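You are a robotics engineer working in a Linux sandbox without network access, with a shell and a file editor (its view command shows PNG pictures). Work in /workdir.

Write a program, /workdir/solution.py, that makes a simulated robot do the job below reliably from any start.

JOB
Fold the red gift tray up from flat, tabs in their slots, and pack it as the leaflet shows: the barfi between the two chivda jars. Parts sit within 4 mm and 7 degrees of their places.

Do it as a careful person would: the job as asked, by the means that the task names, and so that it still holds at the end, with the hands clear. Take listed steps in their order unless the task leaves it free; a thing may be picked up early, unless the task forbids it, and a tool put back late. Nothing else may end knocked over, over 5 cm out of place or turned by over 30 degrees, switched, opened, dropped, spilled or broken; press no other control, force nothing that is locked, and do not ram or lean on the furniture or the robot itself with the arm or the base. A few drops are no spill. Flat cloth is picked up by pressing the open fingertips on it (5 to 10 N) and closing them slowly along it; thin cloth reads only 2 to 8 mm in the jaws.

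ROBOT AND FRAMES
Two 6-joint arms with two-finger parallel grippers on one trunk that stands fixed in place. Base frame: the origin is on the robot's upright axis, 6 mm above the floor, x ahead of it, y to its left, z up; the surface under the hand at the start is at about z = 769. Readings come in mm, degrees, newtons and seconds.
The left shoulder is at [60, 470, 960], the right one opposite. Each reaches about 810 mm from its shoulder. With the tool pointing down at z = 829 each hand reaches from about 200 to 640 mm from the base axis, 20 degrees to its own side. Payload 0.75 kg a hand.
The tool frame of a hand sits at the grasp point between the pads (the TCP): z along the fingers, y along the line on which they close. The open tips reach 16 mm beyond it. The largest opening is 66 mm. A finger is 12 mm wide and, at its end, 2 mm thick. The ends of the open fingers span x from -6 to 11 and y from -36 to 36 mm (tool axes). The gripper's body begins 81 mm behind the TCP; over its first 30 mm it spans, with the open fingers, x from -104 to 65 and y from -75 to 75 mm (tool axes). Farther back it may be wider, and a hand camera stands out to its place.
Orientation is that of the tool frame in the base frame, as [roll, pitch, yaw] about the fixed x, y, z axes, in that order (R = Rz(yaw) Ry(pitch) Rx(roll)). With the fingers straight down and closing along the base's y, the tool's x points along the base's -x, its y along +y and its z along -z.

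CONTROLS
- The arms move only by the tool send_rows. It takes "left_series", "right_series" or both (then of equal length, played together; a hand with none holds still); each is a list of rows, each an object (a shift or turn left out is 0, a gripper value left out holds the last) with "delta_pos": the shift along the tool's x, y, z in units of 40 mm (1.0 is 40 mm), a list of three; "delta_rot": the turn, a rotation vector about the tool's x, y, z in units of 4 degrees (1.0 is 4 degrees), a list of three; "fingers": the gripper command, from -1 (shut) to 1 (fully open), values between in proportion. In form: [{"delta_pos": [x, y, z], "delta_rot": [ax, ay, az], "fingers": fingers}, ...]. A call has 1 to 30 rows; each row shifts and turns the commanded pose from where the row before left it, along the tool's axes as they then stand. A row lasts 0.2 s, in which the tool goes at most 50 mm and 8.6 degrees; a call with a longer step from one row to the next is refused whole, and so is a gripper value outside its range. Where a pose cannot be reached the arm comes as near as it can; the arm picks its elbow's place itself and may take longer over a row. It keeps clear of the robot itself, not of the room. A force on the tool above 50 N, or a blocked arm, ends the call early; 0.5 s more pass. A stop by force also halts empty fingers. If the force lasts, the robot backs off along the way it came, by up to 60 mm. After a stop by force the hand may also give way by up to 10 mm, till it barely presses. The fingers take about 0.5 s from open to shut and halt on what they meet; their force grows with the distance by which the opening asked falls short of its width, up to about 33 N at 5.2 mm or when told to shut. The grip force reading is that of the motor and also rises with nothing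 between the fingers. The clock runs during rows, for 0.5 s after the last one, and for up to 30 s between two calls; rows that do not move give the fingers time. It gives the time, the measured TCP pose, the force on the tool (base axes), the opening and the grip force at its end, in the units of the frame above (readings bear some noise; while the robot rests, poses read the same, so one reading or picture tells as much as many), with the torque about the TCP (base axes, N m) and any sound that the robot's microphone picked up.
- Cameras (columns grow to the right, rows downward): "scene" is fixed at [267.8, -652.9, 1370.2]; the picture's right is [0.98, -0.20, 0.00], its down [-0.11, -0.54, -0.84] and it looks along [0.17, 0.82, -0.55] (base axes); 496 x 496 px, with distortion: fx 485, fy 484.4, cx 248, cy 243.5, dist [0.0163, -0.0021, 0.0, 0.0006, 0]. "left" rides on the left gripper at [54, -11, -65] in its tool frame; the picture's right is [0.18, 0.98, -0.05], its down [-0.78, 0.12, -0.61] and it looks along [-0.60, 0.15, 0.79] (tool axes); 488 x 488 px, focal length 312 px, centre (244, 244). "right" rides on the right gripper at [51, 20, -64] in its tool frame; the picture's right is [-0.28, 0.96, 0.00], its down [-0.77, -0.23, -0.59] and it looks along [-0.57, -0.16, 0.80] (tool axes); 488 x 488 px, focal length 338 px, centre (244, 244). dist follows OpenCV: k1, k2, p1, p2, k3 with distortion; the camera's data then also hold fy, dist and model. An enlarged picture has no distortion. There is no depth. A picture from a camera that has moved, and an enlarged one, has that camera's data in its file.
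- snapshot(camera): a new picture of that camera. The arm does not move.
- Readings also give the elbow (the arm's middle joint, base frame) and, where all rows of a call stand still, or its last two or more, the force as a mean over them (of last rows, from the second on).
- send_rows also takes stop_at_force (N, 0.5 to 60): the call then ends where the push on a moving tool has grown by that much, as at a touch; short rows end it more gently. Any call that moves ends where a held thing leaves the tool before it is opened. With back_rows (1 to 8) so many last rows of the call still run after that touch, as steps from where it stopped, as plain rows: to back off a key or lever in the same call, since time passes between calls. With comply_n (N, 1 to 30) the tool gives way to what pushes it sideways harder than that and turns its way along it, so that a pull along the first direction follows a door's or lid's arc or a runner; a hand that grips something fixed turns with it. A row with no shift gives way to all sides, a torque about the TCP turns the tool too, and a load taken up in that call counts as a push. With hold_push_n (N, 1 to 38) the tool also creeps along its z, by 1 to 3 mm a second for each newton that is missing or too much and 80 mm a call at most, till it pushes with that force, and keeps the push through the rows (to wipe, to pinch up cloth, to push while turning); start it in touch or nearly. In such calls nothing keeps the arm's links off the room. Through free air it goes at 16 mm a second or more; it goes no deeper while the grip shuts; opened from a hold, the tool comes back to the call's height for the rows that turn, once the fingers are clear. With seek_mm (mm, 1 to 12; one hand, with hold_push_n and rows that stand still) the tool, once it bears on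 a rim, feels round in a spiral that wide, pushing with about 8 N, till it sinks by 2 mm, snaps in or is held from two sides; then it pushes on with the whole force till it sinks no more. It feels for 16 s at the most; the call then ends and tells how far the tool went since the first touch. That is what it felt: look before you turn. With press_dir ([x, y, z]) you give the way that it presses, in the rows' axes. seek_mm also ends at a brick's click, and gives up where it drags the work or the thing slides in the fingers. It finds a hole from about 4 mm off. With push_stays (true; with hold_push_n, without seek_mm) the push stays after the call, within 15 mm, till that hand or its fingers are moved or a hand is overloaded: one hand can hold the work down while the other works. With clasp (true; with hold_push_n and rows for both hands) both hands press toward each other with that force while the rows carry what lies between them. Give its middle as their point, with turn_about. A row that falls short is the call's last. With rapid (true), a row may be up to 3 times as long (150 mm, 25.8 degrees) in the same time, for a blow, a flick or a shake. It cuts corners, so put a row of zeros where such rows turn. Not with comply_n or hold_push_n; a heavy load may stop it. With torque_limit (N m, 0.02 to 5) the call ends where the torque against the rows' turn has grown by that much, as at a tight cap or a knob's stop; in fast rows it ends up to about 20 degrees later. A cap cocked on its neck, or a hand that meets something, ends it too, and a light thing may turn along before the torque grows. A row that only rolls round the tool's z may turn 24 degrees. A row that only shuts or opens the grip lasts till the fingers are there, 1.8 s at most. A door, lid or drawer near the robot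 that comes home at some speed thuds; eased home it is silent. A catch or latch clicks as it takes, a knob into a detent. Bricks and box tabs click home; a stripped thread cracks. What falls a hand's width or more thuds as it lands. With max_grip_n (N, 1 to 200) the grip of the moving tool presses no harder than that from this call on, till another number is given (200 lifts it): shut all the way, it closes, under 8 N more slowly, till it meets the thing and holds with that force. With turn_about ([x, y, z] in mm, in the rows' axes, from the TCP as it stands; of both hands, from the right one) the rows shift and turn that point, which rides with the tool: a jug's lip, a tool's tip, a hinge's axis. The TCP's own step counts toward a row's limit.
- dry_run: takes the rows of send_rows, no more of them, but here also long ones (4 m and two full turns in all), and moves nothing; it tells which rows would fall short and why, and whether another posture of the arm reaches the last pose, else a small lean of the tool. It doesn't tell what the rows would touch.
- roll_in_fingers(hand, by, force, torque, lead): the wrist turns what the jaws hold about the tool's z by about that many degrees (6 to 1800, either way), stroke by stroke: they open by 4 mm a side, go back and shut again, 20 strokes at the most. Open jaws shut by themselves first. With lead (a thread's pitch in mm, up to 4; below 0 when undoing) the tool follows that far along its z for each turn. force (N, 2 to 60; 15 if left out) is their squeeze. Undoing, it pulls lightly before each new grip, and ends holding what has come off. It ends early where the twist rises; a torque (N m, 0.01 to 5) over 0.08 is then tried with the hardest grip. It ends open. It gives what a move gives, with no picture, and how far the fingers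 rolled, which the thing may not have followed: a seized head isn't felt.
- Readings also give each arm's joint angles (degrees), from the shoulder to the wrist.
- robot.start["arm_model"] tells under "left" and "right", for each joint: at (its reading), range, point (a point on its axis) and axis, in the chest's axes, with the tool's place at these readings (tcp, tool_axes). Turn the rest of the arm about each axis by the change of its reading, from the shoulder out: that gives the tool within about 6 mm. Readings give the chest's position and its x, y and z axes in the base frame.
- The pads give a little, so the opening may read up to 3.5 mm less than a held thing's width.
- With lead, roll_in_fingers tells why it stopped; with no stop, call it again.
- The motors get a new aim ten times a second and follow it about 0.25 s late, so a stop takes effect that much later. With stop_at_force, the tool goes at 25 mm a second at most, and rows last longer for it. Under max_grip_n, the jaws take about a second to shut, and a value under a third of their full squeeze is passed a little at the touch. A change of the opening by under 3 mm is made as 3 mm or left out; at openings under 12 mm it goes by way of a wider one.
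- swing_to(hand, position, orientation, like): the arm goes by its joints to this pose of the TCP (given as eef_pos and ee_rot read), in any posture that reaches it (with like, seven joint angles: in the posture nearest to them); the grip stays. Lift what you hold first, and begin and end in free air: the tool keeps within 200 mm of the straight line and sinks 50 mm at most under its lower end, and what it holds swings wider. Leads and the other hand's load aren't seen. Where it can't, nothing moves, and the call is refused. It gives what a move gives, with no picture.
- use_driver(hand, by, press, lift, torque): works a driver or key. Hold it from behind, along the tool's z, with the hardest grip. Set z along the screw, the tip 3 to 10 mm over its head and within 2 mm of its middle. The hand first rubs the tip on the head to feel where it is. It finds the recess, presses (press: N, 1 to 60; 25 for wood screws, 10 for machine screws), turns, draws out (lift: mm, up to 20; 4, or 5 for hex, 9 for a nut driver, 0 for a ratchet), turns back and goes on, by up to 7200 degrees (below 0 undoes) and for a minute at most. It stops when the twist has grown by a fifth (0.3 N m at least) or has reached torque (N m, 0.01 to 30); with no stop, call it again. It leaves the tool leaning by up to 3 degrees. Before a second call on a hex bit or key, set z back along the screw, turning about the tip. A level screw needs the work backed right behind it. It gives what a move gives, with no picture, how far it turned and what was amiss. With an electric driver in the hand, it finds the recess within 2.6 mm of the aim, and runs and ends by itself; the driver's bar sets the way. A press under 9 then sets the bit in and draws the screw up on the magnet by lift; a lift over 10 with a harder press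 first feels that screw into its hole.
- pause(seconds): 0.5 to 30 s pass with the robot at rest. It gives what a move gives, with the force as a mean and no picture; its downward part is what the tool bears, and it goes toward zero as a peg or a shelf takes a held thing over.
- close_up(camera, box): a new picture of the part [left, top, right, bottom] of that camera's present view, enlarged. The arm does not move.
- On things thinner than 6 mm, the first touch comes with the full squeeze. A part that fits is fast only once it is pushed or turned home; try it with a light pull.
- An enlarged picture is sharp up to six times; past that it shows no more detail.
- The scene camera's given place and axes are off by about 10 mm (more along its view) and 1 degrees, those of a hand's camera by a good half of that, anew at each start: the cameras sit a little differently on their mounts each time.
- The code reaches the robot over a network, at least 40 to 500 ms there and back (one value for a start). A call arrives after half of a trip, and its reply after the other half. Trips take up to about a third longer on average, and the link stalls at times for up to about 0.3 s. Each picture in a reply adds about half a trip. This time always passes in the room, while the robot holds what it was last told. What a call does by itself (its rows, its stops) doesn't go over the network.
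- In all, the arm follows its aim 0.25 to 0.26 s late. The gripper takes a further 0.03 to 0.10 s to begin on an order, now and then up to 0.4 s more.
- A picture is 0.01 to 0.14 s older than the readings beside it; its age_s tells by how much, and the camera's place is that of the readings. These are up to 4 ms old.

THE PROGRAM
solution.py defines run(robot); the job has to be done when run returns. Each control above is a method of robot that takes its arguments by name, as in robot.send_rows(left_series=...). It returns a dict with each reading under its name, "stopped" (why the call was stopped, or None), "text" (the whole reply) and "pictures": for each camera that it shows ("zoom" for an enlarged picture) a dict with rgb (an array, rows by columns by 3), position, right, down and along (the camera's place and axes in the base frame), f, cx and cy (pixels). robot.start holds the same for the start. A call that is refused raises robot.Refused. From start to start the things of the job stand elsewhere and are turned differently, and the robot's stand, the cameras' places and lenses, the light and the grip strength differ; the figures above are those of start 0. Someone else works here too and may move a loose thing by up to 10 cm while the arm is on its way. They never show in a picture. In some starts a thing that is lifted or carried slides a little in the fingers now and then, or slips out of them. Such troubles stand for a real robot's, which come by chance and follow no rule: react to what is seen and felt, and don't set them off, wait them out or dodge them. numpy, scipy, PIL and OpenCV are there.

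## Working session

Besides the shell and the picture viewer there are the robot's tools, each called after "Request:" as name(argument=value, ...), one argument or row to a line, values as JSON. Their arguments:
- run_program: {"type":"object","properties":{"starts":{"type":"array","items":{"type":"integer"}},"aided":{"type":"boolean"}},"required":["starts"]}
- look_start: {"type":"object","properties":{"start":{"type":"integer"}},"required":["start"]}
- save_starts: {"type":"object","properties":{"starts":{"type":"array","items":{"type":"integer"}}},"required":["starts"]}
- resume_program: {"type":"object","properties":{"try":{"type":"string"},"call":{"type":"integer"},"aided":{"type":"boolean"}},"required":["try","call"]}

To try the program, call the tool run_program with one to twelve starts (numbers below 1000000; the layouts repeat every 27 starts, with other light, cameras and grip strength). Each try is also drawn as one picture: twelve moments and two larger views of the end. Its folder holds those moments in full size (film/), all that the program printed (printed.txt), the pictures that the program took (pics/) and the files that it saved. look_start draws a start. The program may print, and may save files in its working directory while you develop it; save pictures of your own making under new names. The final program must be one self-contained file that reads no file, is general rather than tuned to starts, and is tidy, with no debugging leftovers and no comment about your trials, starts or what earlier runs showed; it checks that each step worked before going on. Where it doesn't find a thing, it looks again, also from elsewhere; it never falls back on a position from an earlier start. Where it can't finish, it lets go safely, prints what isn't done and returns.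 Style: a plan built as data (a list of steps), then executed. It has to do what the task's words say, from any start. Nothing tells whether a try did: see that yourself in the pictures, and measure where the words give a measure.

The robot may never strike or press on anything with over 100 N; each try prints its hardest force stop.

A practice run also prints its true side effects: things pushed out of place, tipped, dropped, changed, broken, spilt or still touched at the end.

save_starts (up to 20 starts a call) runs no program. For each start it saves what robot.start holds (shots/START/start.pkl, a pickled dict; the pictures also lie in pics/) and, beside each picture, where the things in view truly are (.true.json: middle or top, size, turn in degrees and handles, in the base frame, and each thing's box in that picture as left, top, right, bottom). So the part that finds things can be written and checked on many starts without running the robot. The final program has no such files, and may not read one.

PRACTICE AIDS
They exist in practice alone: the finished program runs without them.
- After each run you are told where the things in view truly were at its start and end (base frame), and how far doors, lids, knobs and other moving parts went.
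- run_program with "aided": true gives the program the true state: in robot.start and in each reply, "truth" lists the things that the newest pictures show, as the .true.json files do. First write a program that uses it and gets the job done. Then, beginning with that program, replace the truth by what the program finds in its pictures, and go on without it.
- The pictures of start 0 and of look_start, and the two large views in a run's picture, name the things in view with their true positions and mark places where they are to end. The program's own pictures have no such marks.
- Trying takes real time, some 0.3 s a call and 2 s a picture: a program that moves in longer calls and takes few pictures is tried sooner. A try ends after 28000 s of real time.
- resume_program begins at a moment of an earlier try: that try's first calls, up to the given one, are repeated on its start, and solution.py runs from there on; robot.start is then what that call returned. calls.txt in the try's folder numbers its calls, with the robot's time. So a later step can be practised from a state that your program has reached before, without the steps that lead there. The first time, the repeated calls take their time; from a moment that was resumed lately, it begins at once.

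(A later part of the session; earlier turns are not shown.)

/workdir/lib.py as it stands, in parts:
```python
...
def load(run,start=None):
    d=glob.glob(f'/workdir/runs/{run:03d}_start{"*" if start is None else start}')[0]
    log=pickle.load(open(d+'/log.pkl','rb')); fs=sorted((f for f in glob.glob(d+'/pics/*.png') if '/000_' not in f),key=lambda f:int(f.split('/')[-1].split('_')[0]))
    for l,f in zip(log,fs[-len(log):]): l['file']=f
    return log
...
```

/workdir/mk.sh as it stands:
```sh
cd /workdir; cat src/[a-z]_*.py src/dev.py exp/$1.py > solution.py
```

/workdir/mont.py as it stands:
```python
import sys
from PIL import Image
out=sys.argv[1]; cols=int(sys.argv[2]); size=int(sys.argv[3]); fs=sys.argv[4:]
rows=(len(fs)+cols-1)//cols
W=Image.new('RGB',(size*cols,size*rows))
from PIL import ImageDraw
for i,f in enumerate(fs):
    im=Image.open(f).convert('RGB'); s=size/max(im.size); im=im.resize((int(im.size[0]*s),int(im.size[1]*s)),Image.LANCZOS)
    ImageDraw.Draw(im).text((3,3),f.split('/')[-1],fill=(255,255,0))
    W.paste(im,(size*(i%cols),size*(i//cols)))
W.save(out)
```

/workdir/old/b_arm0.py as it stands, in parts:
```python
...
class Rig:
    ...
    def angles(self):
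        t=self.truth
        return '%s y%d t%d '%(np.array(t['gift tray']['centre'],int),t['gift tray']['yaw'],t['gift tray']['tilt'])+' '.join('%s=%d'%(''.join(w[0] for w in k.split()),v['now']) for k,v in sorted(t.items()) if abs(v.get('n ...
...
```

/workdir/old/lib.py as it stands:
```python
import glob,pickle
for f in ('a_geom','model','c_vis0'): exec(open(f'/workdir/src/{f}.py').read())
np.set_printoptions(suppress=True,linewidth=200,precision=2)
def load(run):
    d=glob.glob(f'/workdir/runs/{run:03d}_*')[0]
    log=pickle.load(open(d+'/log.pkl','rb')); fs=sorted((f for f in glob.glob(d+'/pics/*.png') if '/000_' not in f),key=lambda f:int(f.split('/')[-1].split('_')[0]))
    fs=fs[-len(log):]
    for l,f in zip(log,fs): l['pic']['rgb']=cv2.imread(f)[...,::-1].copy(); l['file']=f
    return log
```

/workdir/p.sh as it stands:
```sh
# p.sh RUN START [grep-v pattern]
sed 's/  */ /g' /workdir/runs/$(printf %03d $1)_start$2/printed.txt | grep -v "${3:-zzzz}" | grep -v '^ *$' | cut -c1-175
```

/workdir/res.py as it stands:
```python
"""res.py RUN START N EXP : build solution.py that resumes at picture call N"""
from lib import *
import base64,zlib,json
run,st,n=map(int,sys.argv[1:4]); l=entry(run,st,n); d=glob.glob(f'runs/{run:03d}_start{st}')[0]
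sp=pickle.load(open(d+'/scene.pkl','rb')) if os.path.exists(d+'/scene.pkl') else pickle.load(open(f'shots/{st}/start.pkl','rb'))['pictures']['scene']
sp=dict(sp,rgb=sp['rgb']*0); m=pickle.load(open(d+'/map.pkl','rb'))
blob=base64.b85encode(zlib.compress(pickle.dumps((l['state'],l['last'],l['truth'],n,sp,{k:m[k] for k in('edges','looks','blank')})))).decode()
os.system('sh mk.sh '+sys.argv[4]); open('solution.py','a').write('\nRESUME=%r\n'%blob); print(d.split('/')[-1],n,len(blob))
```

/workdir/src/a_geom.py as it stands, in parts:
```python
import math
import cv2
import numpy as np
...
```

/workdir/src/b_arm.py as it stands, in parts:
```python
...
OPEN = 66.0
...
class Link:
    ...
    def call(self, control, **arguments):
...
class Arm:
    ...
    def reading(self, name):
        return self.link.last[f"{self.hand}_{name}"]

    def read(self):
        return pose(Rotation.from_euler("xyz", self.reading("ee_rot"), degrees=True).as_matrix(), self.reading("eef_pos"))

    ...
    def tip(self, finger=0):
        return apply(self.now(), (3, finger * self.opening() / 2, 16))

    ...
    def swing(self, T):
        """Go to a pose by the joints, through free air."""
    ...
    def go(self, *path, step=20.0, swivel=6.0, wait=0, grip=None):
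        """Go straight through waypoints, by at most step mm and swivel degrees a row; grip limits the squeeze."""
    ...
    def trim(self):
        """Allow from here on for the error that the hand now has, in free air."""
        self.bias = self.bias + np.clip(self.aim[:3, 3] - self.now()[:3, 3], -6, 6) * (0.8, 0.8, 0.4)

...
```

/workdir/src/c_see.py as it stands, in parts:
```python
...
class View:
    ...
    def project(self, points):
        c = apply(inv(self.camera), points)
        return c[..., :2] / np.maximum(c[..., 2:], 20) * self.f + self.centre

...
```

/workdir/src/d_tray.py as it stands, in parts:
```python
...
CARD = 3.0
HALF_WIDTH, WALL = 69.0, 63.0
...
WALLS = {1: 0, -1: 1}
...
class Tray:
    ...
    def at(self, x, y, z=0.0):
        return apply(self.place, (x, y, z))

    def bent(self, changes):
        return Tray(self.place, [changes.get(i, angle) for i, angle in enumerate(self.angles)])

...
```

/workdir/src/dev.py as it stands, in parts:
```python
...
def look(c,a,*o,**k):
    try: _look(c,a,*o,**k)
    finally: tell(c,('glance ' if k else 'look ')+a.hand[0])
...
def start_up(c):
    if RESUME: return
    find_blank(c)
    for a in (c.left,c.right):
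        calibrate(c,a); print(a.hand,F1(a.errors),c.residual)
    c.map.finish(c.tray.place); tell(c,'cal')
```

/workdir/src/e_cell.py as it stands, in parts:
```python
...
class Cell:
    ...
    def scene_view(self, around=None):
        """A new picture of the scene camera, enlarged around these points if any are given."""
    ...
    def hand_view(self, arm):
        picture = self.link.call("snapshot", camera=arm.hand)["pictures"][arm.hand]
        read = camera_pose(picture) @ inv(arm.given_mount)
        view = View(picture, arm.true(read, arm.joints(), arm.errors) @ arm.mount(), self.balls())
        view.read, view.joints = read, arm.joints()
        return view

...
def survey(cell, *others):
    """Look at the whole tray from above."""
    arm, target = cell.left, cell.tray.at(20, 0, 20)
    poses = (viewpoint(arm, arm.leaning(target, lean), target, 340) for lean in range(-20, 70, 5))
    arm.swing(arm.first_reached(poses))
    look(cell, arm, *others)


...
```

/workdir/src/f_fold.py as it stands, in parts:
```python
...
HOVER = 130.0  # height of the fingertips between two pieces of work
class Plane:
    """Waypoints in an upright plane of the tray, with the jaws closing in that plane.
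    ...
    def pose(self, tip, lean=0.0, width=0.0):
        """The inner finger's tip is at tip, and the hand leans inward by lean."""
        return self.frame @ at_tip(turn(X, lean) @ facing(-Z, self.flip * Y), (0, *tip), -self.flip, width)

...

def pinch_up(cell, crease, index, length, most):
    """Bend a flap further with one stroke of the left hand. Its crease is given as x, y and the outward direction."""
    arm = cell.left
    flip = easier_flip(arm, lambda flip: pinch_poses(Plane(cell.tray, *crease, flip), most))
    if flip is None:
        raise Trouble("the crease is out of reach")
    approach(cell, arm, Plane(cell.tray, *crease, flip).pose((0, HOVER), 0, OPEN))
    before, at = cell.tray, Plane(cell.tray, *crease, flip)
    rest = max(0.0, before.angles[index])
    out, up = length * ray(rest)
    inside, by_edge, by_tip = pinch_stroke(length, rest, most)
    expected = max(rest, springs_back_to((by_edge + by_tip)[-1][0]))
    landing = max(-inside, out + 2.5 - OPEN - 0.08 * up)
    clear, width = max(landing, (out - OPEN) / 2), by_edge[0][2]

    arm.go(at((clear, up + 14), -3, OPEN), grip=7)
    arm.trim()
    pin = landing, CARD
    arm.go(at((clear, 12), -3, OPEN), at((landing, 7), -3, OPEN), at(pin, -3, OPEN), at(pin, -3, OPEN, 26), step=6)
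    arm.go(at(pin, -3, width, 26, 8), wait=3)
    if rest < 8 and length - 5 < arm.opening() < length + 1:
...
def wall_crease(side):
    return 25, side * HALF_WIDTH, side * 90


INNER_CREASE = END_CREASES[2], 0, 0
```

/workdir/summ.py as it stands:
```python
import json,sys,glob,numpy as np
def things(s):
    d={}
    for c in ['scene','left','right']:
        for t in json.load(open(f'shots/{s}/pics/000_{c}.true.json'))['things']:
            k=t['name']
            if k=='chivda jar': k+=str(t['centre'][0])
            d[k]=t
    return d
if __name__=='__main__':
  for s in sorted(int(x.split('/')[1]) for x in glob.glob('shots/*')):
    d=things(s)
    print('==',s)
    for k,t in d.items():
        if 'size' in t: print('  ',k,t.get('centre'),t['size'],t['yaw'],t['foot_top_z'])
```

```bash
cd /workdir && cat > exp/e3.py <<'E'
def trial(c):
    arm=c.left
    for grip in (7,14):
        print('TRY',grip); VERB[0]=0
        look(c,arm,shift=3,bend=0); at=Plane(c.tray,*wall_crease(-1),1); pin=(1,3); tilt=-2; press=24
        if TRUTH['back wall']['now']>4: break
        arm.go(at((1,14),tilt,66),grip=grip); VERB[0]=1; arm.go(at(pin,tilt,66),at(pin,tilt,66,press),step=6)
        arm.go(at(pin,tilt,62,press,7),wait=3)
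        try:
            for l0 in range(1,55,6):
                arm.go(*[at(pin,l,62-l/27,press,8) for l in (l0,l0+3)])
                v=c.hand_view(arm); print(TRUTH['back wall']['now'],TRUTH['gift tray']['centre'])
                if l0<26:
                    p=v.project(arm.tip(1)); c.link.call('close_up',camera='left',box=[p[0]-50,p[1]-50,p[0]+50,p[1]+50])
        except Trouble as e: print(e)
        VERB[0]=0
        arm.go(at((0,20),20,66),at((0,HOVER),0,66))
E
python3 res.py 30 3 62 e3
```

```text
030_start3 62 45239
```

Request:
resume_program(
  try="030_start3",
  call=62,
  aided=true,
)

```text
start 3: the program ran to its end; ended at 153 s after 43 calls; force stops 0; side effects: none; picture: runs/034_start3/film.png
truly, at the start (base frame, mm): gift tray middle [374.0, 204.0, 729.0], turned -81.0 degrees; barfi pack middle [502.0, -153.0, 754.0], turned -178.0 degrees; chivda jar middle [320.0, -140.0, 764.0], turned 36.0 degrees; chivda jar middle [393.0, -166.0, 764.0], turned -110.0 degrees; gift tray right outer wall middle [397.0, 66.0, 729.0], turned to 0.0 degrees (shut 90.0, open 0.0); gift tray back wall middle [474.0, 220.0, 729.0], turned to 0.0 degrees (shut 90.0, open 0.0); gift tray front wall middle [275.0, 187.0, 729.0], turned to 0.0 degrees (shut 90.0, open 0.0); gift tray right back ear middle [494.0, 86.0, 729.0], turned to 0.0 degrees (shut 90.0, open 0.0); gift tray right wall top middle [403.0, 31.0, 729.0], turned to 0.0 degrees (shut 90.0, open 0.0); gift tray right front ear middle [299.0, 53.0, 729.0], turned to 0.0 degrees (shut 90.0, open 0.0); snack board middle [395.0, -151.0, 733.0], turned -95.0 degrees; gift tray right inner wall middle [408.0, -3.0, 729.0], turned to 0.0 degrees (shut 90.0, open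 0.0); gift tray left outer wall middle [352.0, 342.0, 729.0], turned to 0.0 degrees (shut 90.0, open 0.0); gift tray left back ear middle [450.0, 354.0, 729.0], turned to 0.0 degrees (shut 90.0, open 0.0); gift tray left front ear middle [254.0, 322.0, 729.0], turned to 0.0 degrees (shut 90.0, open 0.0); gift tray left wall top middle [346.0, 376.0, 729.0], turned to 0.0 degrees (shut 90.0, open 0.0)
truly, at the end (base frame, mm): gift tray middle [369.0, 207.0, 729.0], turned -82.0 degrees; barfi pack middle [502.0, -153.0, 754.0], turned -178.0 degrees; chivda jar middle [320.0, -140.0, 764.0], turned 36.0 degrees; chivda jar middle [393.0, -166.0, 764.0], turned -110.0 degrees; gift tray back wall middle [469.0, 222.0, 730.0], turned to 1.5 degrees (shut 90.0, open 0.0); gift tray leaflet middle [658.0, 283.0, 851.0], turned -95.0 degrees; gift tray left back ear middle [448.0, 356.0, 730.0], turned to 0.0 degrees (shut 90.0, open 0.0); gift tray right back ear middle [488.0, 87.0, 730.0], turned to 0.0 degrees (shut 90.0, open 0.0); gift tray left outer wall middle [349.0, 346.0, 729.0], turned to 0.1 degrees (shut 90.0, open 0.0); gift tray front wall middle [287.0, 195.0, 758.0], turned to 63.2 degrees (shut 90.0, open 0.0); gift tray right outer wall middle [390.0, 69.0, 729.0], turned to 0.1 degrees (shut 90.0, open 0.0); gift tray left wall top middle [344.0, 380.0, 729.0], turned to -0.0 degrees (shut 90.0, open 0.0); gift tray left front ear middle [268.0, 329.0, 756.0], turned to -0.0 degrees (shut 90.0, open 0.0); gift tray right wall top middle [395.0, 34.0, 729.0], turned to -0.0 degrees (shut 90.0, open 0.0); gift tray left inner wall middle [339.0, 414.0, 730.0], turned to -0.0 degrees (shut 90.0, open 0.0); gift tray right front ear middle [308.0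, 60.0, 756.0], turned to 0.0 degrees (shut 90.0, open 0.0)
truly, parts that move: gift tray right outer wall turns from 90 (shut) to 0 (open) degrees: 0 at the start, 0 to 0.2 on the way, 0.1 at the end; gift tray back wall turns from 90 (shut) to 0 (open) degrees: 0 at the start, 0 to 17.2 on the way, 1.5 at the end; gift tray front wall turns from 90 (shut) to 0 (open) degrees: 0 at the start, 0 to 63.7 on the way, 63.2 at the end; gift tray right back ear turns from 90 (shut) to 0 (open) degrees: 0 at the start, 0 to 0 on the way, 0 at the end; gift tray right wall top turns from 90 (shut) to 0 (open) degrees: 0 at the start, 0 to 0 on the way, -0 at the end; gift tray right front ear turns from 90 (shut) to 0 (open) degrees: 0 at the start, 0 to 0 on the way, 0 at the end; gift tray right inner wall turns from 90 (shut) to 0 (open) degrees: 0 at the start, 0 to 0 on the way, 0 at the end; gift tray left outer wall turns from 90 (shut) to 0 (open) degrees: 0 at the start, 0 to 0.1 on the way, 0.1 at the end
```

```bash
cd /workdir && sh p.sh 34 3 glance; python3 mont.py pics/m1.png 5 280 $(ls runs/034_start3/pics/*zoom.png)
```

```text
TRY 7
 #65 l trial tips 24.3 -69.7 2.5 / 24.5 -135.6 -0.2 err -0.5 0.2 -0.7 F 0 3 23 w 65.9 0.2
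 #66 l trial tips 24.2 -70.3 2.8 / 24.4 -132.2 0.8 err -0.5 -0.2 -0.1 F -7 -8 10 w 62.0 9.2
 #67 l trial tips 25.1 -70.1 2.9 / 25.3 -131.2 7.2 err 0.2 0.2 -0.1 F -7 -9 9 w 61.2 6.9
6.3 [384.0, 206.0, 729.0]
 #70 l trial tips 26.0 -69.4 3.1 / 26.3 -129.3 13.4 err 1.2 0.9 -0.1 F -6 -8 10 w 60.8 5.2
11.9 [383.0, 207.0, 729.0]
 #73 l trial tips 26.2 -69.2 3.5 / 26.7 -127.5 19.7 err 1.5 1.0 0.2 F -6 -9 10 w 60.5 4.9
17.2 [383.0, 207.0, 729.0]
 STOPPED stopped in row 2 (left hand): the held thing left the tool; the commanded pose is now the measured one
 #76 l trial tips 26.9 -69.7 3.4 / 27.5 -120.9 23.6 err 0.0 0.0 0.0 F 0 0 4 w 55.0 0.0
the left hand was stopped: stopped in row 2 (left hand): the held thing left the tool; the commanded pose is now the measured one
TRY 14
 #80 l trial tips 24.5 -68.1 3.0 / 25.0 -134.0 0.1 err -0.2 1.8 -0.3 F 1 3 16 w 65.9 0.0
 #81 l trial tips 25.2 -73.4 3.3 / 25.6 -129.5 1.2 err 0.5 -0.5 0.3 F -7 -9 6 w 56.2 4.7
 #82 l trial tips 25.5 -73.0 4.4 / 25.9 -128.7 7.8 err 0.8 -0.1 0.9 F -7 -9 3 w 55.8 3.9
8.2 [376.0, 207.0, 729.0]
 #85 l trial tips 26.6 -72.8 5.1 / 27.3 -126.3 13.9 err 1.9 0.6 1.2 F -5 -8 5 w 54.2 5.3
12.7 [375.0, 207.0, 729.0]
 #88 l trial tips 28.0 -72.2 3.7 / 28.9 -122.7 17.2 err 3.3 1.7 -0.9 F -5 -8 4 w 52.3 0.1
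0.6 [374.0, 207.0, 730.0]
 #91 l trial tips 28.0 -72.1 3.7 / 29.3 -120.9 22.4 err 3.5 1.5 -1.3 F -4 -6 3 w 52.3 0.0
0.6 [374.0, 207.0, 730.0]
 #94 l trial tips 28.0 -71.9 3.8 / 29.7 -118.4 27.8 err 3.7 1.5 -1.4 F -4 -5 4 w 52.3 0.0
0.6 [374.0, 207.0, 730.0]
 #97 l trial tips 27.9 -71.8 4.2 / 29.7 -115.5 32.2 err 3.7 1.1 -1.6 F -2 -4 4 w 51.9 0.0
0.6 [374.0, 207.0, 730.0]
 #99 l trial tips 27.8 -71.6 3.9 / 29.6 -111.8 36.1 err 3.6 1.1 -2.2 F 1 -1 18 w 51.5 0.1
0.6 [374.0, 207.0, 730.0]
 #101 l trial tips 27.7 -71.7 4.0 / 29.3 -108.1 39.7 err 3.3 0.6 -2.5 F 0 -2 18 w 51.1 0.0
0.6 [374.0, 207.0, 730.0]
 #103 l trial tips 27.7 -71.6 3.8 / 28.8 -104.0 42.9 err 3.0 0.3 -3.0 F -1 0 18 w 50.7 0.1
0.6 [374.0, 207.0, 730.0]
```

View /workdir/pics/m1.png

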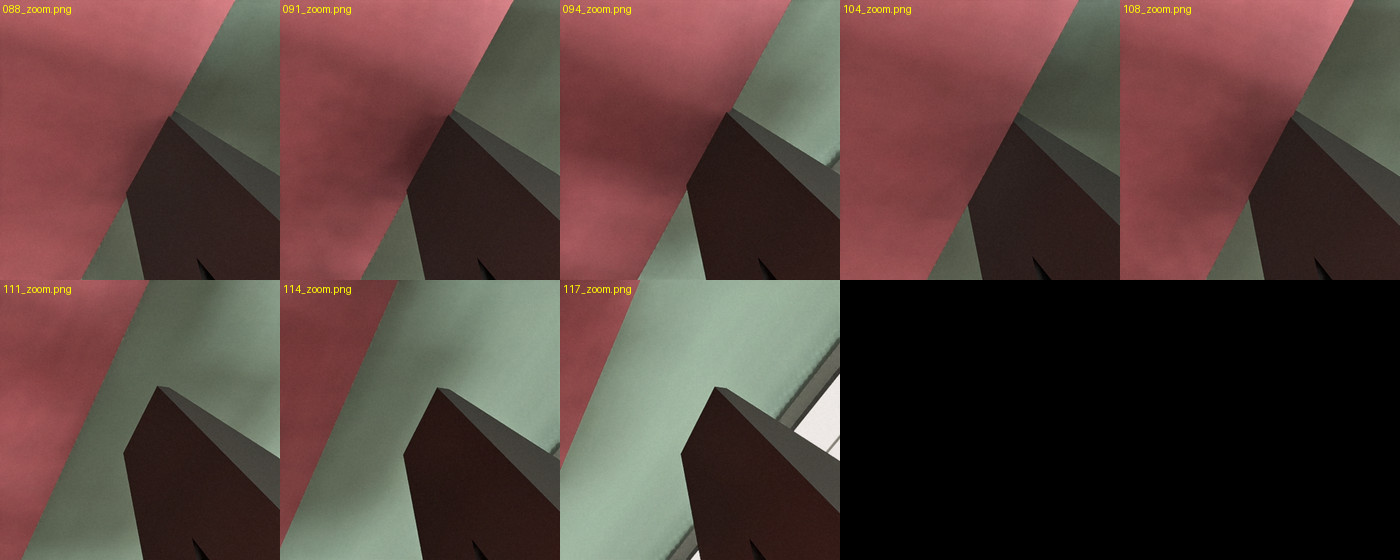

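```bash
cd /workdir && cat > exp/e3.py <<'E'
def trial(c):
    arm=c.left
    for grip,press in ((7,38),(10,38),(13,38)):
        print('TRY',grip); VERB[0]=0
        at=Plane(c.tray,*wall_crease(-1),1); arm.swing(at.pose((0,HOVER+15),0,66))
        look(c,arm,shift=3,bend=0); at=Plane(c.tray,*wall_crease(-1),1); pin=(0.5,3); tilt=-2.2
        if TRUTH['back wall']['now']>4: break
        arm.go(at((0.5,14),tilt,66),grip=grip); VERB[0]=1; arm.go(at(pin,tilt,66),at(pin,tilt,66,press-6),step=6)
        arm.go(at(pin,tilt,62,press,7),wait=3)
        try:
            for l0 in range(1,55,9):
                arm.go(*[at(pin,l,62-l/27,press,8) for l in (l0,l0+3,l0+6)])
                v=c.hand_view(arm); print(TRUTH['back wall']['now'],TRUTH['gift tray']['centre'])
        except Trouble as e: print(e)
        VERB[0]=0
        arm.go(at((0,20),20,66),at((0,HOVER),0,66))
E
python3 res.py 30 3 62 e3
```

```text
030_start3 62 45239
```

Request:
resume_program(
  try="030_start3",
  call=62,
  aided=true,
)

```text
start 3: the program ran to its end; ended at 152 s after 31 calls; force stops 0; side effects: gift is still touched; picture: runs/035_start3/film.png
truly, at the start (base frame, mm): gift tray middle [374.0, 204.0, 729.0], turned -81.0 degrees; barfi pack middle [502.0, -153.0, 754.0], turned -178.0 degrees; chivda jar middle [320.0, -140.0, 764.0], turned 36.0 degrees; chivda jar middle [393.0, -166.0, 764.0], turned -110.0 degrees; gift tray right outer wall middle [397.0, 66.0, 729.0], turned to 0.0 degrees (shut 90.0, open 0.0); gift tray back wall middle [474.0, 220.0, 729.0], turned to 0.0 degrees (shut 90.0, open 0.0); gift tray front wall middle [275.0, 187.0, 729.0], turned to 0.0 degrees (shut 90.0, open 0.0); gift tray right back ear middle [494.0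, 86.0, 729.0], turned to 0.0 degrees (shut 90.0, open 0.0); gift tray right wall top middle [403.0, 31.0, 729.0], turned to 0.0 degrees (shut 90.0, open 0.0); gift tray right front ear middle [299.0, 53.0, 729.0], turned to 0.0 degrees (shut 90.0, open 0.0); snack board middle [395.0, -151.0, 733.0], turned -95.0 degrees; gift tray right inner wall middle [408.0, -3.0, 729.0], turned to 0.0 degrees (shut 90.0, open 0.0); gift tray left outer wall middle [352.0, 342.0, 729.0], turned to 0.0 degrees (shut 90.0, open 0.0); gift tray left back ear middle [450.0, 354.0, 729.0], turned to 0.0 degrees (shut 90.0, open 0.0); gift tray left front ear middle [254.0, 322.0, 729.0], turned to 0.0 degrees (shut 90.0, open 0.0); gift tray left wall top middle [346.0, 376.0, 729.0], turned to 0.0 degrees (shut 90.0, open 0.0)
truly, at the end (base frame, mm): gift tray middle [399.0, 210.0, 917.0], turned -81.0 degrees; barfi pack middle [502.0, -153.0, 754.0], turned -178.0 degrees; chivda jar middle [320.0, -140.0, 764.0], turned 36.0 degrees; chivda jar middle [393.0, -166.0, 764.0], turned -110.0 degrees; gift tray back wall middle [480.0, 223.0, 862.0], turned to 24.5 degrees (shut 90.0, open 0.0); gift tray left back ear middle [457.0, 357.0, 862.0], turned to 0.0 degrees (shut 90.0, open 0.0); gift tray left outer wall middle [377.0, 349.0, 916.0], turned to 0.0 degrees (shut 90.0, open 0.0); gift tray right back ear middle [500.0, 88.0, 864.0], turned to 0.0 degrees (shut 90.0, open 0.0); gift tray front wall middle [355.0, 204.0, 993.0], turned to 63.4 degrees (shut 90.0, open 0.0); gift tray left wall top middle [371.0, 383.0, 916.0], turned to -0.0 degrees (shut 90.0, open 0.0); gift tray right outer wall middle [420.0, 72.0, 918.0], turned to -0.1 degrees (shut 90.0, open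 0.0); gift tray leaflet middle [658.0, 283.0, 851.0], turned -95.0 degrees; gift tray left front ear middle [334.0, 338.0, 991.0], turned to 0.0 degrees (shut 90.0, open 0.0); gift tray left inner wall middle [366.0, 417.0, 915.0], turned to -0.0 degrees (shut 90.0, open 0.0); gift tray right wall top middle [426.0, 38.0, 918.0], turned to -0.0 degrees (shut 90.0, open 0.0); gift tray right front ear middle [376.0, 70.0, 993.0], turned to 0.0 degrees (shut 90.0, open 0.0)
truly, parts that move: gift tray right outer wall turns from 90 (shut) to 0 (open) degrees: 0 at the start, -0.1 to 0.2 on the way, -0.1 at the end; gift tray back wall turns from 90 (shut) to 0 (open) degrees: 0 at the start, 0 to 55.3 on the way, 24.5 at the end; gift tray front wall turns from 90 (shut) to 0 (open) degrees: 0 at the start, 0 to 63.7 on the way, 63.4 at the end; gift tray right back ear turns from 90 (shut) to 0 (open) degrees: 0 at the start, 0 to 0 on the way, 0 at the end; gift tray right wall top turns from 90 (shut) to 0 (open) degrees: 0 at the start, 0 to 0 on the way, -0 at the end; gift tray right front ear turns from 90 (shut) to 0 (open) degrees: 0 at the start, 0 to 0 on the way, 0 at the end; gift tray right inner wall turns from 90 (shut) to 0 (open) degrees: 0 at the start, 0 to 0 on the way, 0 at the end; gift tray left outer wall turns from 90 (shut) to 0 (open) degrees: 0 at the start, 0 to 0.1 on the way, 0 at the end
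```

```bash
cd /workdir && sh p.sh 35 3 glance
```

```text
TRY 7
 #66 l trial tips 24.3 -68.7 2.7 / 24.5 -134.6 -0.3 err -0.6 0.7 -0.6 F 0 1 28 w 65.9 0.0
 #67 l trial tips 24.4 -69.1 2.8 / 24.6 -132.2 0.4 err -0.4 -0.2 -0.2 F -8 -10 21 w 63.2 8.8
 #68 l trial tips 24.9 -68.5 3.0 / 25.4 -130.5 10.1 err 0.2 0.5 -0.2 F -8 -11 17 w 62.4 7.0
9.2 [384.0, 206.0, 729.0]
 #70 l trial tips 25.5 -67.7 3.4 / 26.2 -127.5 19.8 err 0.9 1.2 0.2 F -7 -11 19 w 62.0 4.7
17.8 [383.0, 206.0, 729.0]
 STOPPED stopped in row 3 (left hand): the held thing left the tool; the commanded pose is now the measured one
 #72 l trial tips 25.9 -68.0 4.0 / 27.4 -118.5 26.6 err 0.0 0.0 0.0 F 1 1 5 w 55.4 0.0
the left hand was stopped: stopped in row 3 (left hand): the held thing left the tool; the commanded pose is now the measured one
TRY 10
 #77 l trial tips 26.4 -67.2 2.7 / 26.7 -132.2 -0.4 err 1.5 2.6 -0.6 F 3 6 31 w 65.1 0.1
 #78 l trial tips 26.5 -68.5 2.7 / 26.8 -131.6 0.0 err 1.7 0.3 -0.4 F -5 -9 24 w 63.2 9.8
 #79 l trial tips 26.5 -68.2 3.2 / 26.7 -130.5 10.6 err 1.7 0.7 0.2 F -8 -12 18 w 62.8 9.0
12.7 [382.0, 205.0, 729.0]
 #81 l trial tips 26.6 -68.5 3.3 / 26.9 -128.6 20.1 err 1.7 0.4 0.2 F -8 -11 19 w 62.4 10.5
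21.7 [381.0, 205.0, 729.0]
 #83 l trial tips 26.7 -68.0 3.4 / 27.3 -124.5 28.9 err 1.9 0.7 0.3 F -7 -9 20 w 62.0 8.8
30.4 [381.0, 205.0, 729.0]
 #85 l trial tips 26.4 -68.1 3.5 / 28.0 -119.7 37.1 err 2.2 0.5 0.5 F -3 -7 24 w 61.6 9.1
39.1 [381.0, 205.0, 729.0]
 #87 l trial tips 25.7 -69.3 3.8 / 28.0 -114.3 43.6 err 1.9 -0.6 0.4 F 1 -5 35 w 60.1 9.7
46.6 [381.0, 205.0, 729.0]
 #89 l trial tips 25.6 -68.7 3.9 / 27.9 -107.1 50.0 err 1.7 -0.3 0.8 F 0 -4 39 w 60.1 9.9
55.3 [381.0, 205.0, 729.0]
TRY 13
FAIL Trouble('the tray is not as expected') [('trial', 981), ('look', 944), ('look', 770)]
```

```bash
cd /workdir && tail -4 runs/035_start3/calls.txt; cat > exp/e3.py <<'E'
def trial(c):
    arm=c.left
    def st(tag,zoom=True):
        v=c.hand_view(arm); print(tag,TRUTH['back wall']['now'],TRUTH['gift tray']['centre'],TRUTH['back wall']['centre'])
        if zoom:
            p=v.project(arm.tip(-1)); c.link.call('close_up',camera='left',box=[p[0]-45,p[1]-45,p[0]+45,p[1]+45])
    st('stuck'); c.scene_view([arm.tip(-1)]); c.scene_view([arm.tip(-1)-150,arm.tip(-1)+150])
    at=Plane(c.tray,*wall_crease(-1),1)
    for l in (-15,-30):
        arm.go(at((0,90),l,66)); st(l,False)
    arm.go(at((0,60),0,66)); arm.go(at((0,60),0,0),wait=4); st('shut')
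E
python3 -c "
from lib import *
print([l['n'] for l in load(35,3)])"; python3 res.py 35 3 93 e3
```

```text
90 148.1 s snapshot
91 151.1 s send_rows
92 152.0 s swing_to
93 152.1 s snapshot
[64, 69, 71, 75, 80, 82, 84, 86, 88, 90, 93]
035_start3 93 45629
```

Request:
resume_program(
  try="035_start3",
  call=93,
  aided=true,
)

```text
start 3: the program ran to its end; ended at 160 s after 12 calls; force stops 0; side effects: gift is still touched; picture: runs/036_start3/film.png
truly, at the start (base frame, mm): gift tray middle [374.0, 204.0, 729.0], turned -81.0 degrees; barfi pack middle [502.0, -153.0, 754.0], turned -178.0 degrees; chivda jar middle [320.0, -140.0, 764.0], turned 36.0 degrees; chivda jar middle [393.0, -166.0, 764.0], turned -110.0 degrees; gift tray right outer wall middle [397.0, 66.0, 729.0], turned to 0.0 degrees (shut 90.0, open 0.0); gift tray back wall middle [474.0, 220.0, 729.0], turned to 0.0 degrees (shut 90.0, open 0.0); gift tray front wall middle [275.0, 187.0, 729.0], turned to 0.0 degrees (shut 90.0, open 0.0); gift tray right back ear middle [494.0, 86.0, 729.0], turned to 0.0 degrees (shut 90.0, open 0.0); gift tray right wall top middle [403.0, 31.0, 729.0], turned to 0.0 degrees (shut 90.0, open 0.0); gift tray right front ear middle [299.0, 53.0, 729.0], turned to 0.0 degrees (shut 90.0, open 0.0); snack board middle [395.0, -151.0, 733.0], turned -95.0 degrees; gift tray right inner wall middle [408.0, -3.0, 729.0], turned to 0.0 degrees (shut 90.0, open 0.0); gift tray left outer wall middle [352.0, 342.0, 729.0], turned to 0.0 degrees (shut 90.0, open 0.0); gift tray left back ear middle [450.0, 354.0, 729.0], turned to 0.0 degrees (shut 90.0, open 0.0); gift tray left front ear middle [254.0, 322.0, 729.0], turned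 to 0.0 degrees (shut 90.0, open 0.0); gift tray left wall top middle [346.0, 376.0, 729.0], turned to 0.0 degrees (shut 90.0, open 0.0)
truly, at the end (base frame, mm): gift tray middle [382.0, 209.0, 832.0], turned -81.0 degrees; barfi pack middle [502.0, -153.0, 754.0], turned -178.0 degrees; chivda jar middle [320.0, -140.0, 764.0], turned 36.0 degrees; chivda jar middle [393.0, -166.0, 764.0], turned -110.0 degrees; gift tray back wall middle [463.0, 220.0, 777.0], turned to 24.5 degrees (shut 90.0, open 0.0); gift tray left back ear middle [441.0, 355.0, 775.0], turned to 0.0 degrees (shut 90.0, open 0.0); gift tray left outer wall middle [361.0, 347.0, 830.0], turned to 0.0 degrees (shut 90.0, open 0.0); gift tray front wall middle [340.0, 203.0, 909.0], turned to 63.4 degrees (shut 90.0, open 0.0); gift tray right back ear middle [483.0, 86.0, 779.0], turned to 0.0 degrees (shut 90.0, open 0.0); gift tray left wall top middle [356.0, 381.0, 830.0], turned to -0.0 degrees (shut 90.0, open 0.0); gift tray right outer wall middle [404.0, 70.0, 834.0], turned to -0.1 degrees (shut 90.0, open 0.0); gift tray left front ear middle [319.0, 337.0, 906.0], turned to 0.0 degrees (shut 90.0, open 0.0); gift tray left inner wall middle [350.0, 415.0, 829.0], turned to -0.0 degrees (shut 90.0, open 0.0); gift tray leaflet middle [658.0, 283.0, 851.0], turned -95.0 degrees; gift tray right wall top middle [409.0, 36.0, 834.0], turned to -0.0 degrees (shut 90.0, open 0.0); gift tray right front ear middle [360.0, 68.0, 909.0], turned to 0.0 degrees (shut 90.0, open 0.0)
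truly, parts that move: gift tray right outer wall turns from 90 (shut) to 0 (open) degrees: 0 at the start, -0.1 to 0.2 on the way, -0.1 at the end; gift tray back wall turns from 90 (shut) to 0 (open) degrees: 0 at the start, 0 to 55.3 on the way, 24.5 at the end; gift tray front wall turns from 90 (shut) to 0 (open) degrees: 0 at the start, 0 to 63.7 on the way, 63.4 at the end; gift tray right back ear turns from 90 (shut) to 0 (open) degrees: 0 at the start, 0 to 0 on the way, 0 at the end; gift tray right wall top turns from 90 (shut) to 0 (open) degrees: 0 at the start, 0 to 0 on the way, -0 at the end; gift tray right front ear turns from 90 (shut) to 0 (open) degrees: 0 at the start, 0 to 0 on the way, 0 at the end; gift tray right inner wall turns from 90 (shut) to 0 (open) degrees: 0 at the start, 0 to 0 on the way, 0 at the end; gift tray left outer wall turns from 90 (shut) to 0 (open) degrees: 0 at the start, 0 to 0.1 on the way, 0 at the end
```

```bash
cd /workdir && sh p.sh 36 3 glance; python3 mont.py pics/m1.png 4 370 $(ls runs/036_start3/pics/*zoom.png)
```

```text
stuck 24.5 [399.0, 210.0, 917.0] [480.0, 223.0, 862.0]
 #98 l trial tips 25.0 -69.0 89.4 / 24.9 -132.7 72.3 err -0.0 0.0 -0.6 F 6 10 2 w 65.9 0.1
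-15 24.5 [412.0, 211.0, 874.0] [474.0, 220.0, 799.0]
 #100 l trial tips 25.5 -69.7 89.2 / 25.5 -126.9 56.4 err 0.5 -0.7 -0.6 F 8 13 2 w 65.9 0.1
-30 24.5 [428.0, 213.0, 883.0] [470.0, 219.0, 793.0]
 #102 l trial tips 27.7 -70.5 60.7 / 27.0 -136.4 60.7 err 2.2 -1.4 0.6 F -7 -9 -5 w 65.9 0.0
 #103 l trial tips 27.8 -50.1 59.5 / 27.5 -92.2 59.8 err 2.6 -2.1 -0.4 F -7 -9 -4 w 42.1 0.1
shut 24.5 [380.0, 208.0, 832.0] [460.0, 220.0, 776.0]
```

View /workdir/pics/m1.png

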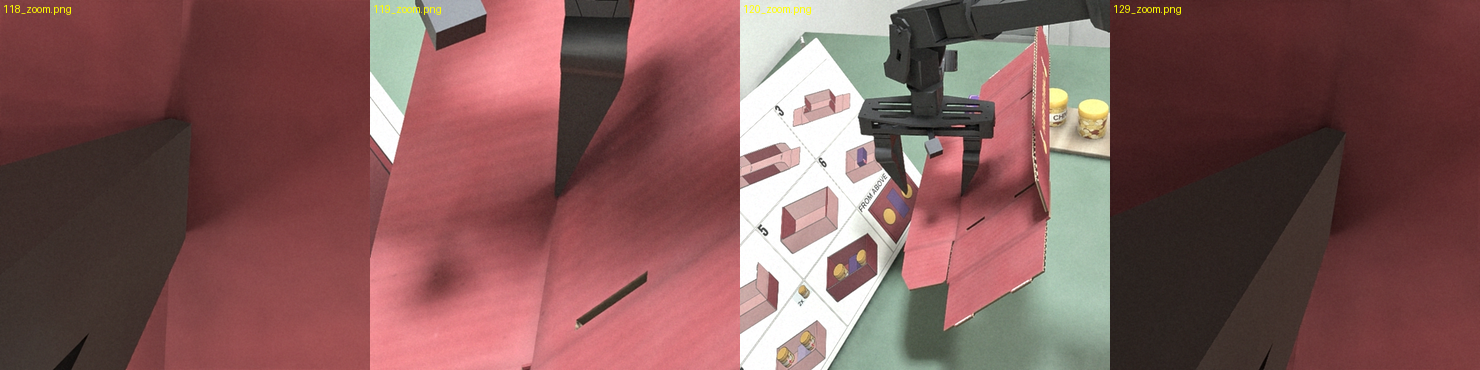

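```bash
cd /workdir && python3 - <<'E'
s=open('src/f_fold.py').read()
a=s.index("    landing = max("); b=s.index("INNER_CREASE =")
s=s[:a]+'''    pin = max(-inside, out + 3 - OPEN - 0.08 * up), CARD
    clear, width = max(pin[0], (out - OPEN) / 2), by_edge[0][2]
    back = [row for row in (by_edge + by_tip)[::-2] if row[0] > expected - 6]
    lean = back[-1][1]

    arm.go(at((clear, up + 14), -2.2, OPEN), grip=10 if rest < 15 else 8)
    arm.trim()
    arm.go(at((clear, 12), -2.2, OPEN), at((pin[0], 7), -2.2, OPEN), at(pin, -2.2, OPEN), at(pin, -2.2, OPEN, 30), step=6)
    arm.go(at(pin, -2.2, width, 30, 8), wait=3)
    press = 30 + np.clip(24 - arm.reading("force")[2], -4, 8)
    with contextlib.suppress(Trouble):  # a flap that slips off early has still gained something
        arm.go(*[at(pin, lean, width, press, 8) for _, lean, width in by_edge])
        if by_tip:
            arm.go(*[at(pin, lean, width, press + 2, 1.5) for _, lean, width in by_tip], wait=1, grip=25)
        arm.go(*[at(pin, lean, width, 28, 4 * (angle - lean < 40)) for angle, lean, width in back], grip=10)
    arm.go(at(pin, lean, OPEN, 20), wait=2)
    arm.go(at((pin[0], 8), lean, OPEN), at((0, 25), lean, OPEN), at((0, 80), lean, OPEN), at((0, HOVER), 0, OPEN))
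    cell.tray = before.bent({index: expected})
    survey(cell, before)


def wall_crease(side, flat=False):
    """Where a long wall is pinched, and its length there. A flat one leaves the jaws no room, except at its ear."""
    return ((116, side * HALF_WIDTH, side * 90), 60.2) if flat else ((25, side * HALF_WIDTH, side * 90), WALL)


'''+s[b:]
s=s.replace("def pinch_up(cell, crease, index, length, most):","def pinch_up(cell, index, crease, length, most=55):")
open('src/f_fold.py','w').write(s)
s=open('src/a_geom.py').read().replace("import math\n","import contextlib\nimport math\n\n",1)
open('src/a_geom.py','w').write(s)
E
cat > exp/e2.py <<'E'
def trial(c):
    start_up(c)
    for side,goal in ((-1,55),(1,83),(-1,83)):
        for k in range(6):
            a=c.tray.angles[WALLS[side]]
            if a>goal: break
            print('PASS',side); pinch_up(c,WALLS[side],*wall_crease(side,a<17))
    pinch_up(c,8,INNER_CREASE,61,40)
E
sh mk.sh e2
```

```text
(no output)
```

Request:
run_program(
  starts=[0,25,3],
  aided=true,
)

```text
start 0: the program ran to its end; ended at 335 s after 180 calls; force stops 0; side effects: none; picture: runs/037_start0/film.png
truly, at the start (base frame, mm): gift tray middle [483.0, 211.0, 771.0], turned -60.0 degrees; barfi pack middle [573.0, -141.0, 796.0], turned 17.0 degrees; chivda jar middle [385.0, -188.0, 805.0], turned 149.0 degrees; chivda jar middle [486.0, -158.0, 805.0], turned -61.0 degrees; gift tray front wall middle [396.0, 161.0, 771.0], turned to 0.0 degrees (shut 90.0, open 0.0); gift tray right front ear middle [465.0, 44.0, 771.0], turned to 0.0 degrees (shut 90.0, open 0.0); gift tray left front ear middle [329.0, 280.0, 771.0], turned to 0.0 degrees (shut 90.0, open 0.0); gift tray right outer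 wall middle [553.0, 90.0, 771.0], turned to 0.0 degrees (shut 90.0, open 0.0); gift tray left outer wall middle [413.0, 332.0, 771.0], turned to 0.0 degrees (shut 90.0, open 0.0); gift tray right wall top middle [570.0, 59.0, 771.0], turned to 0.0 degrees (shut 90.0, open 0.0); gift tray left wall top middle [396.0, 363.0, 771.0], turned to 0.0 degrees (shut 90.0, open 0.0); gift tray right inner wall middle [587.0, 29.0, 771.0], turned to 0.0 degrees (shut 90.0, open 0.0); gift tray back wall middle [570.0, 261.0, 771.0], turned to 0.0 degrees (shut 90.0, open 0.0); gift tray left inner wall middle [379.0, 392.0, 771.0], turned to 0.0 degrees (shut 90.0, open 0.0); snack board middle [477.0, -167.0, 774.0], turned -65.0 degrees; gift tray right back ear middle [637.0, 142.0, 771.0], turned to 0.0 degrees (shut 90.0, open 0.0)
truly, at the end (base frame, mm): gift tray middle [472.0, 210.0, 771.0], turned -59.0 degrees; barfi pack middle [573.0, -141.0, 796.0], turned 17.0 degrees; chivda jar middle [385.0, -188.0, 805.0], turned 149.0 degrees; chivda jar middle [486.0, -158.0, 805.0], turned -61.0 degrees; gift tray front wall middle [402.0, 167.0, 799.0], turned to 64.8 degrees (shut 90.0, open 0.0); gift tray back wall middle [534.0, 248.0, 802.0], turned to 84.5 degrees (shut 90.0, open 0.0); gift tray left front ear middle [328.0, 282.0, 796.0], turned to -8.1 degrees (shut 90.0, open 0.0); gift tray left back ear middle [468.0, 366.0, 800.0], turned to -10.1 degrees (shut 90.0, open 0.0); gift tray left outer wall middle [399.0, 330.0, 771.0], turned to -0.0 degrees (shut 90.0, open 0.0); gift tray right front ear middle [469.0, 50.0, 796.0], turned to -8.2 degrees (shut 90.0, open 0.0); gift tray right back ear middle [609.0, 135.0, 800.0], turned to -10.1 degrees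 (shut 90.0, open 0.0); gift tray left wall top middle [381.0, 360.0, 771.0], turned to -0.0 degrees (shut 90.0, open 0.0); gift tray right outer wall middle [545.0, 91.0, 771.0], turned to 0.1 degrees (shut 90.0, open 0.0); gift tray left inner wall middle [364.0, 388.0, 777.0], turned to 12.3 degrees (shut 90.0, open 0.0); gift tray right wall top middle [563.0, 61.0, 771.0], turned to -0.0 degrees (shut 90.0, open 0.0); gift tray right inner wall middle [581.0, 31.0, 771.0], turned to -0.0 degrees (shut 90.0, open 0.0)
truly, parts that move: gift tray front wall turns from 90 (shut) to 0 (open) degrees: 0 at the start, 0 to 146.4 on the way, 64.8 at the end; gift tray right front ear turns from 90 (shut) to 0 (open) degrees: 0 at the start, -26.1 to 0 on the way, -8.2 at the end; gift tray left front ear turns from 90 (shut) to 0 (open) degrees: 0 at the start, -26.1 to 8.1 on the way, -8.1 at the end; gift tray right outer wall turns from 90 (shut) to 0 (open) degrees: 0 at the start, 0 to 0.2 on the way, 0.1 at the end; gift tray left outer wall turns from 90 (shut) to 0 (open) degrees: 0 at the start, -0.1 to 3.2 on the way, -0 at the end; gift tray right wall top turns from 90 (shut) to 0 (open) degrees: 0 at the start, -0.1 to 0 on the way, -0 at the end; gift tray left wall top turns from 90 (shut) to 0 (open) degrees: 0 at the start, -0.4 to 0.5 on the way, -0 at the end; gift tray right inner wall turns from 90 (shut) to 0 (open) degrees: 0 at the start, 0 to 0 on the way, -0 at the end

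start 25: the program ran to its end; ended at 321 s after 164 calls; force stops 0; side effects: none; picture: runs/037_start25/film.png
truly, at the start (base frame, mm): gift tray middle [400.0, 222.0, 720.0], turned -74.0 degrees; barfi pack middle [509.0, -157.0, 745.0], turned 124.0 degrees; chivda jar middle [374.0, -204.0, 754.0], turned -68.0 degrees; chivda jar middle [455.0, -186.0, 754.0], turned 41.0 degrees; gift tray back wall middle [496.0, 250.0, 720.0], turned to 0.0 degrees (shut 90.0, open 0.0); gift tray front wall middle [303.0, 193.0, 720.0], turned to 0.0 degrees (shut 90.0, open 0.0); gift tray right outer wall middle [439.0, 87.0, 720.0], turned to 0.0 degrees (shut 90.0, open 0.0); gift tray right back ear middle [533.0, 119.0, 720.0], turned to 0.0 degrees (shut 90.0, open 0.0); gift tray left outer wall middle [360.0, 356.0, 720.0], turned to 0.0 degrees (shut 90.0, open 0.0); gift tray right wall top middle [449.0, 54.0, 720.0], turned to 0.0 degrees (shut 90.0, open 0.0); gift tray right front ear middle [343.0, 63.0, 720.0], turned to 0.0 degrees (shut 90.0, open 0.0); gift tray left back ear middle [456.0, 380.0, 720.0], turned to 0.0 degrees (shut 90.0, open 0.0); gift tray left wall top middle [350.0, 390.0, 720.0], turned to 0.0 degrees (shut 90.0, open 0.0); gift tray right inner wall middle [459.0, 21.0, 720.0], turned to 0.0 degrees (shut 90.0, open 0.0); gift tray left front ear middle [266.0, 324.0, 720.0], turned to 0.0 degrees (shut 90.0, open 0.0); snack board middle [440.0, -182.0, 724.0], turned -80.0 degrees
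truly, at the end (base frame, mm): gift tray middle [394.0, 222.0, 720.0], turned -73.0 degrees; barfi pack middle [509.0, -157.0, 745.0], turned 124.0 degrees; chivda jar middle [374.0, -204.0, 754.0], turned -68.0 degrees; chivda jar middle [455.0, -186.0, 754.0], turned 41.0 degrees; gift tray front wall middle [317.0, 199.0, 749.0], turned to 68.2 degrees (shut 90.0, open 0.0); gift tray back wall middle [463.0, 243.0, 751.0], turned to 83.7 degrees (shut 90.0, open 0.0); gift tray right front ear middle [351.0, 68.0, 746.0], turned to -10.7 degrees (shut 90.0, open 0.0); gift tray left front ear middle [273.0, 327.0, 746.0], turned to -10.7 degrees (shut 90.0, open 0.0); gift tray right back ear middle [507.0, 115.0, 749.0], turned to -9.5 degrees (shut 90.0, open 0.0); gift tray left back ear middle [428.0, 374.0, 749.0], turned to -9.5 degrees (shut 90.0, open 0.0); gift tray right outer wall middle [435.0, 88.0, 720.0], turned to 0.2 degrees (shut 90.0, open 0.0); gift tray left outer wall middle [353.0, 356.0, 720.0], turned to -0.1 degrees (shut 90.0, open 0.0); gift tray right wall top middle [445.0, 55.0, 720.0], turned to -0.1 degrees (shut 90.0, open 0.0); gift tray left wall top middle [343.0, 389.0, 720.0], turned to 0.0 degrees (shut 90.0, open 0.0); gift tray left inner wall middle [333.0, 422.0, 726.0], turned to 12.3 degrees (shut 90.0, open 0.0); gift tray right inner wall middle [455.0, 22.0, 720.0], turned to -0.1 degrees (shut 90.0, open 0.0)
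truly, parts that move: gift tray back wall turns from 90 (shut) to 0 (open) degrees: 0 at the start, 0 to 148 on the way, 83.7 at the end; gift tray front wall turns from 90 (shut) to 0 (open) degrees: 0 at the start, 0 to 149.3 on the way, 68.2 at the end; gift tray right outer wall turns from 90 (shut) to 0 (open) degrees: 0 at the start, 0 to 0.2 on the way, 0.2 at the end; gift tray right back ear turns from 90 (shut) to 0 (open) degrees: 0 at the start, -25.5 to 0 on the way, -9.5 at the end; gift tray left outer wall turns from 90 (shut) to 0 (open) degrees: 0 at the start, -0.2 to 2.4 on the way, -0.1 at the end; gift tray right wall top turns from 90 (shut) to 0 (open) degrees: 0 at the start, -0.2 to 0 on the way, -0.1 at the end; gift tray right front ear turns from 90 (shut) to 0 (open) degrees: 0 at the start, -36.2 to 0 on the way, -10.7 at the end; gift tray left back ear turns from 90 (shut) to 0 (open) degrees: 0 at the start, -25.5 to 3.4 on the way, -9.5 at the end

start 3: the program ran to its end; ended at 86 s after 52 calls; force stops 0; side effects: gift left back ear is still touched; gift left side is still touched; picture: runs/037_start3/film.png
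truly, at the start (base frame, mm): gift tray middle [374.0, 204.0, 729.0], turned -81.0 degrees; barfi pack middle [502.0, -153.0, 754.0], turned -178.0 degrees; chivda jar middle [320.0, -140.0, 764.0], turned 36.0 degrees; chivda jar middle [393.0, -166.0, 764.0], turned -110.0 degrees; gift tray right outer wall middle [397.0, 66.0, 729.0], turned to 0.0 degrees (shut 90.0, open 0.0); gift tray back wall middle [474.0, 220.0, 729.0], turned to 0.0 degrees (shut 90.0, open 0.0); gift tray front wall middle [275.0, 187.0, 729.0], turned to 0.0 degrees (shut 90.0, open 0.0); gift tray right back ear middle [494.0, 86.0, 729.0], turned to 0.0 degrees (shut 90.0, open 0.0); gift tray right wall top middle [403.0, 31.0, 729.0], turned to 0.0 degrees (shut 90.0, open 0.0); gift tray right front ear middle [299.0, 53.0, 729.0], turned to 0.0 degrees (shut 90.0, open 0.0); snack board middle [395.0, -151.0, 733.0], turned -95.0 degrees; gift tray right inner wall middle [408.0, -3.0, 729.0], turned to 0.0 degrees (shut 90.0, open 0.0); gift tray left outer wall middle [352.0, 342.0, 729.0], turned to 0.0 degrees (shut 90.0, open 0.0); gift tray left back ear middle [450.0, 354.0, 729.0], turned to 0.0 degrees (shut 90.0, open 0.0); gift tray left front ear middle [254.0, 322.0, 729.0], turned to 0.0 degrees (shut 90.0, open 0.0); gift tray left wall top middle [346.0, 376.0, 729.0], turned to 0.0 degrees (shut 90.0, open 0.0)
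truly, at the end (base frame, mm): gift tray middle [392.0, 121.0, 888.0], turned -25.0 degrees; barfi pack middle [502.0, -153.0, 754.0], turned -178.0 degrees; chivda jar middle [320.0, -140.0, 764.0], turned 36.0 degrees; chivda jar middle [393.0, -166.0, 764.0], turned -110.0 degrees; gift tray left back ear middle [346.0, 210.0, 1023.0], turned to -14.3 degrees (shut 90.0, open 0.0); gift tray left outer wall middle [281.0, 173.0, 957.0], turned to 1.6 degrees (shut 90.0, open 0.0); gift tray back wall middle [451.0, 152.0, 960.0], turned to 22.6 degrees (shut 90.0, open 0.0); gift tray left wall top middle [254.0, 185.0, 974.0], turned to 0.2 degrees (shut 90.0, open 0.0); gift tray left inner wall middle [227.0, 197.0, 992.0], turned to 0.0 degrees (shut 90.0, open 0.0); gift tray left front ear middle [224.0, 130.0, 888.0], turned to 1.1 degrees (shut 90.0, open 0.0); gift tray front wall middle [330.0, 79.0, 820.0], turned to -0.0 degrees (shut 90.0, open 0.0); gift tray right back ear middle [558.0, 102.0, 892.0], turned to -0.1 degrees (shut 90.0, open 0.0); gift tray right outer wall middle [502.0, 69.0, 819.0], turned to 0.5 degrees (shut 90.0, open 0.0); gift tray right wall top middle [530.0, 56.0, 802.0], turned to -0.1 degrees (shut 90.0, open 0.0); gift tray right front ear middle [438.0, 29.0, 755.0], turned to 0.7 degrees (shut 90.0, open 0.0); gift tray right inner wall middle [557.0, 43.0, 786.0], turned to -0.0 degrees (shut 90.0, open 0.0)
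truly, parts that move: gift tray right outer wall turns from 90 (shut) to 0 (open) degrees: 0 at the start, 0 to 0.5 on the way, 0.5 at the end; gift tray back wall turns from 90 (shut) to 0 (open) degrees: 0 at the start, 0 to 61 on the way, 22.6 at the end; gift tray front wall turns from 90 (shut) to 0 (open) degrees: 0 at the start, 0 to 0 on the way, -0 at the end; gift tray right back ear turns from 90 (shut) to 0 (open) degrees: 0 at the start, -0.1 to 0 on the way, -0.1 at the end; gift tray right wall top turns from 90 (shut) to 0 (open) degrees: 0 at the start, -0.1 to 0 on the way, -0.1 at the end; gift tray right front ear turns from 90 (shut) to 0 (open) degrees: 0 at the start, 0 to 0.7 on the way, 0.7 at the end; gift tray right inner wall turns from 90 (shut) to 0 (open) degrees: 0 at the start, 0 to 0 on the way, -0 at the end; gift tray left outer wall turns from 90 (shut) to 0 (open) degrees: 0 at the start, -2.4 to 1.9 on the way, 1.6 at the end
```

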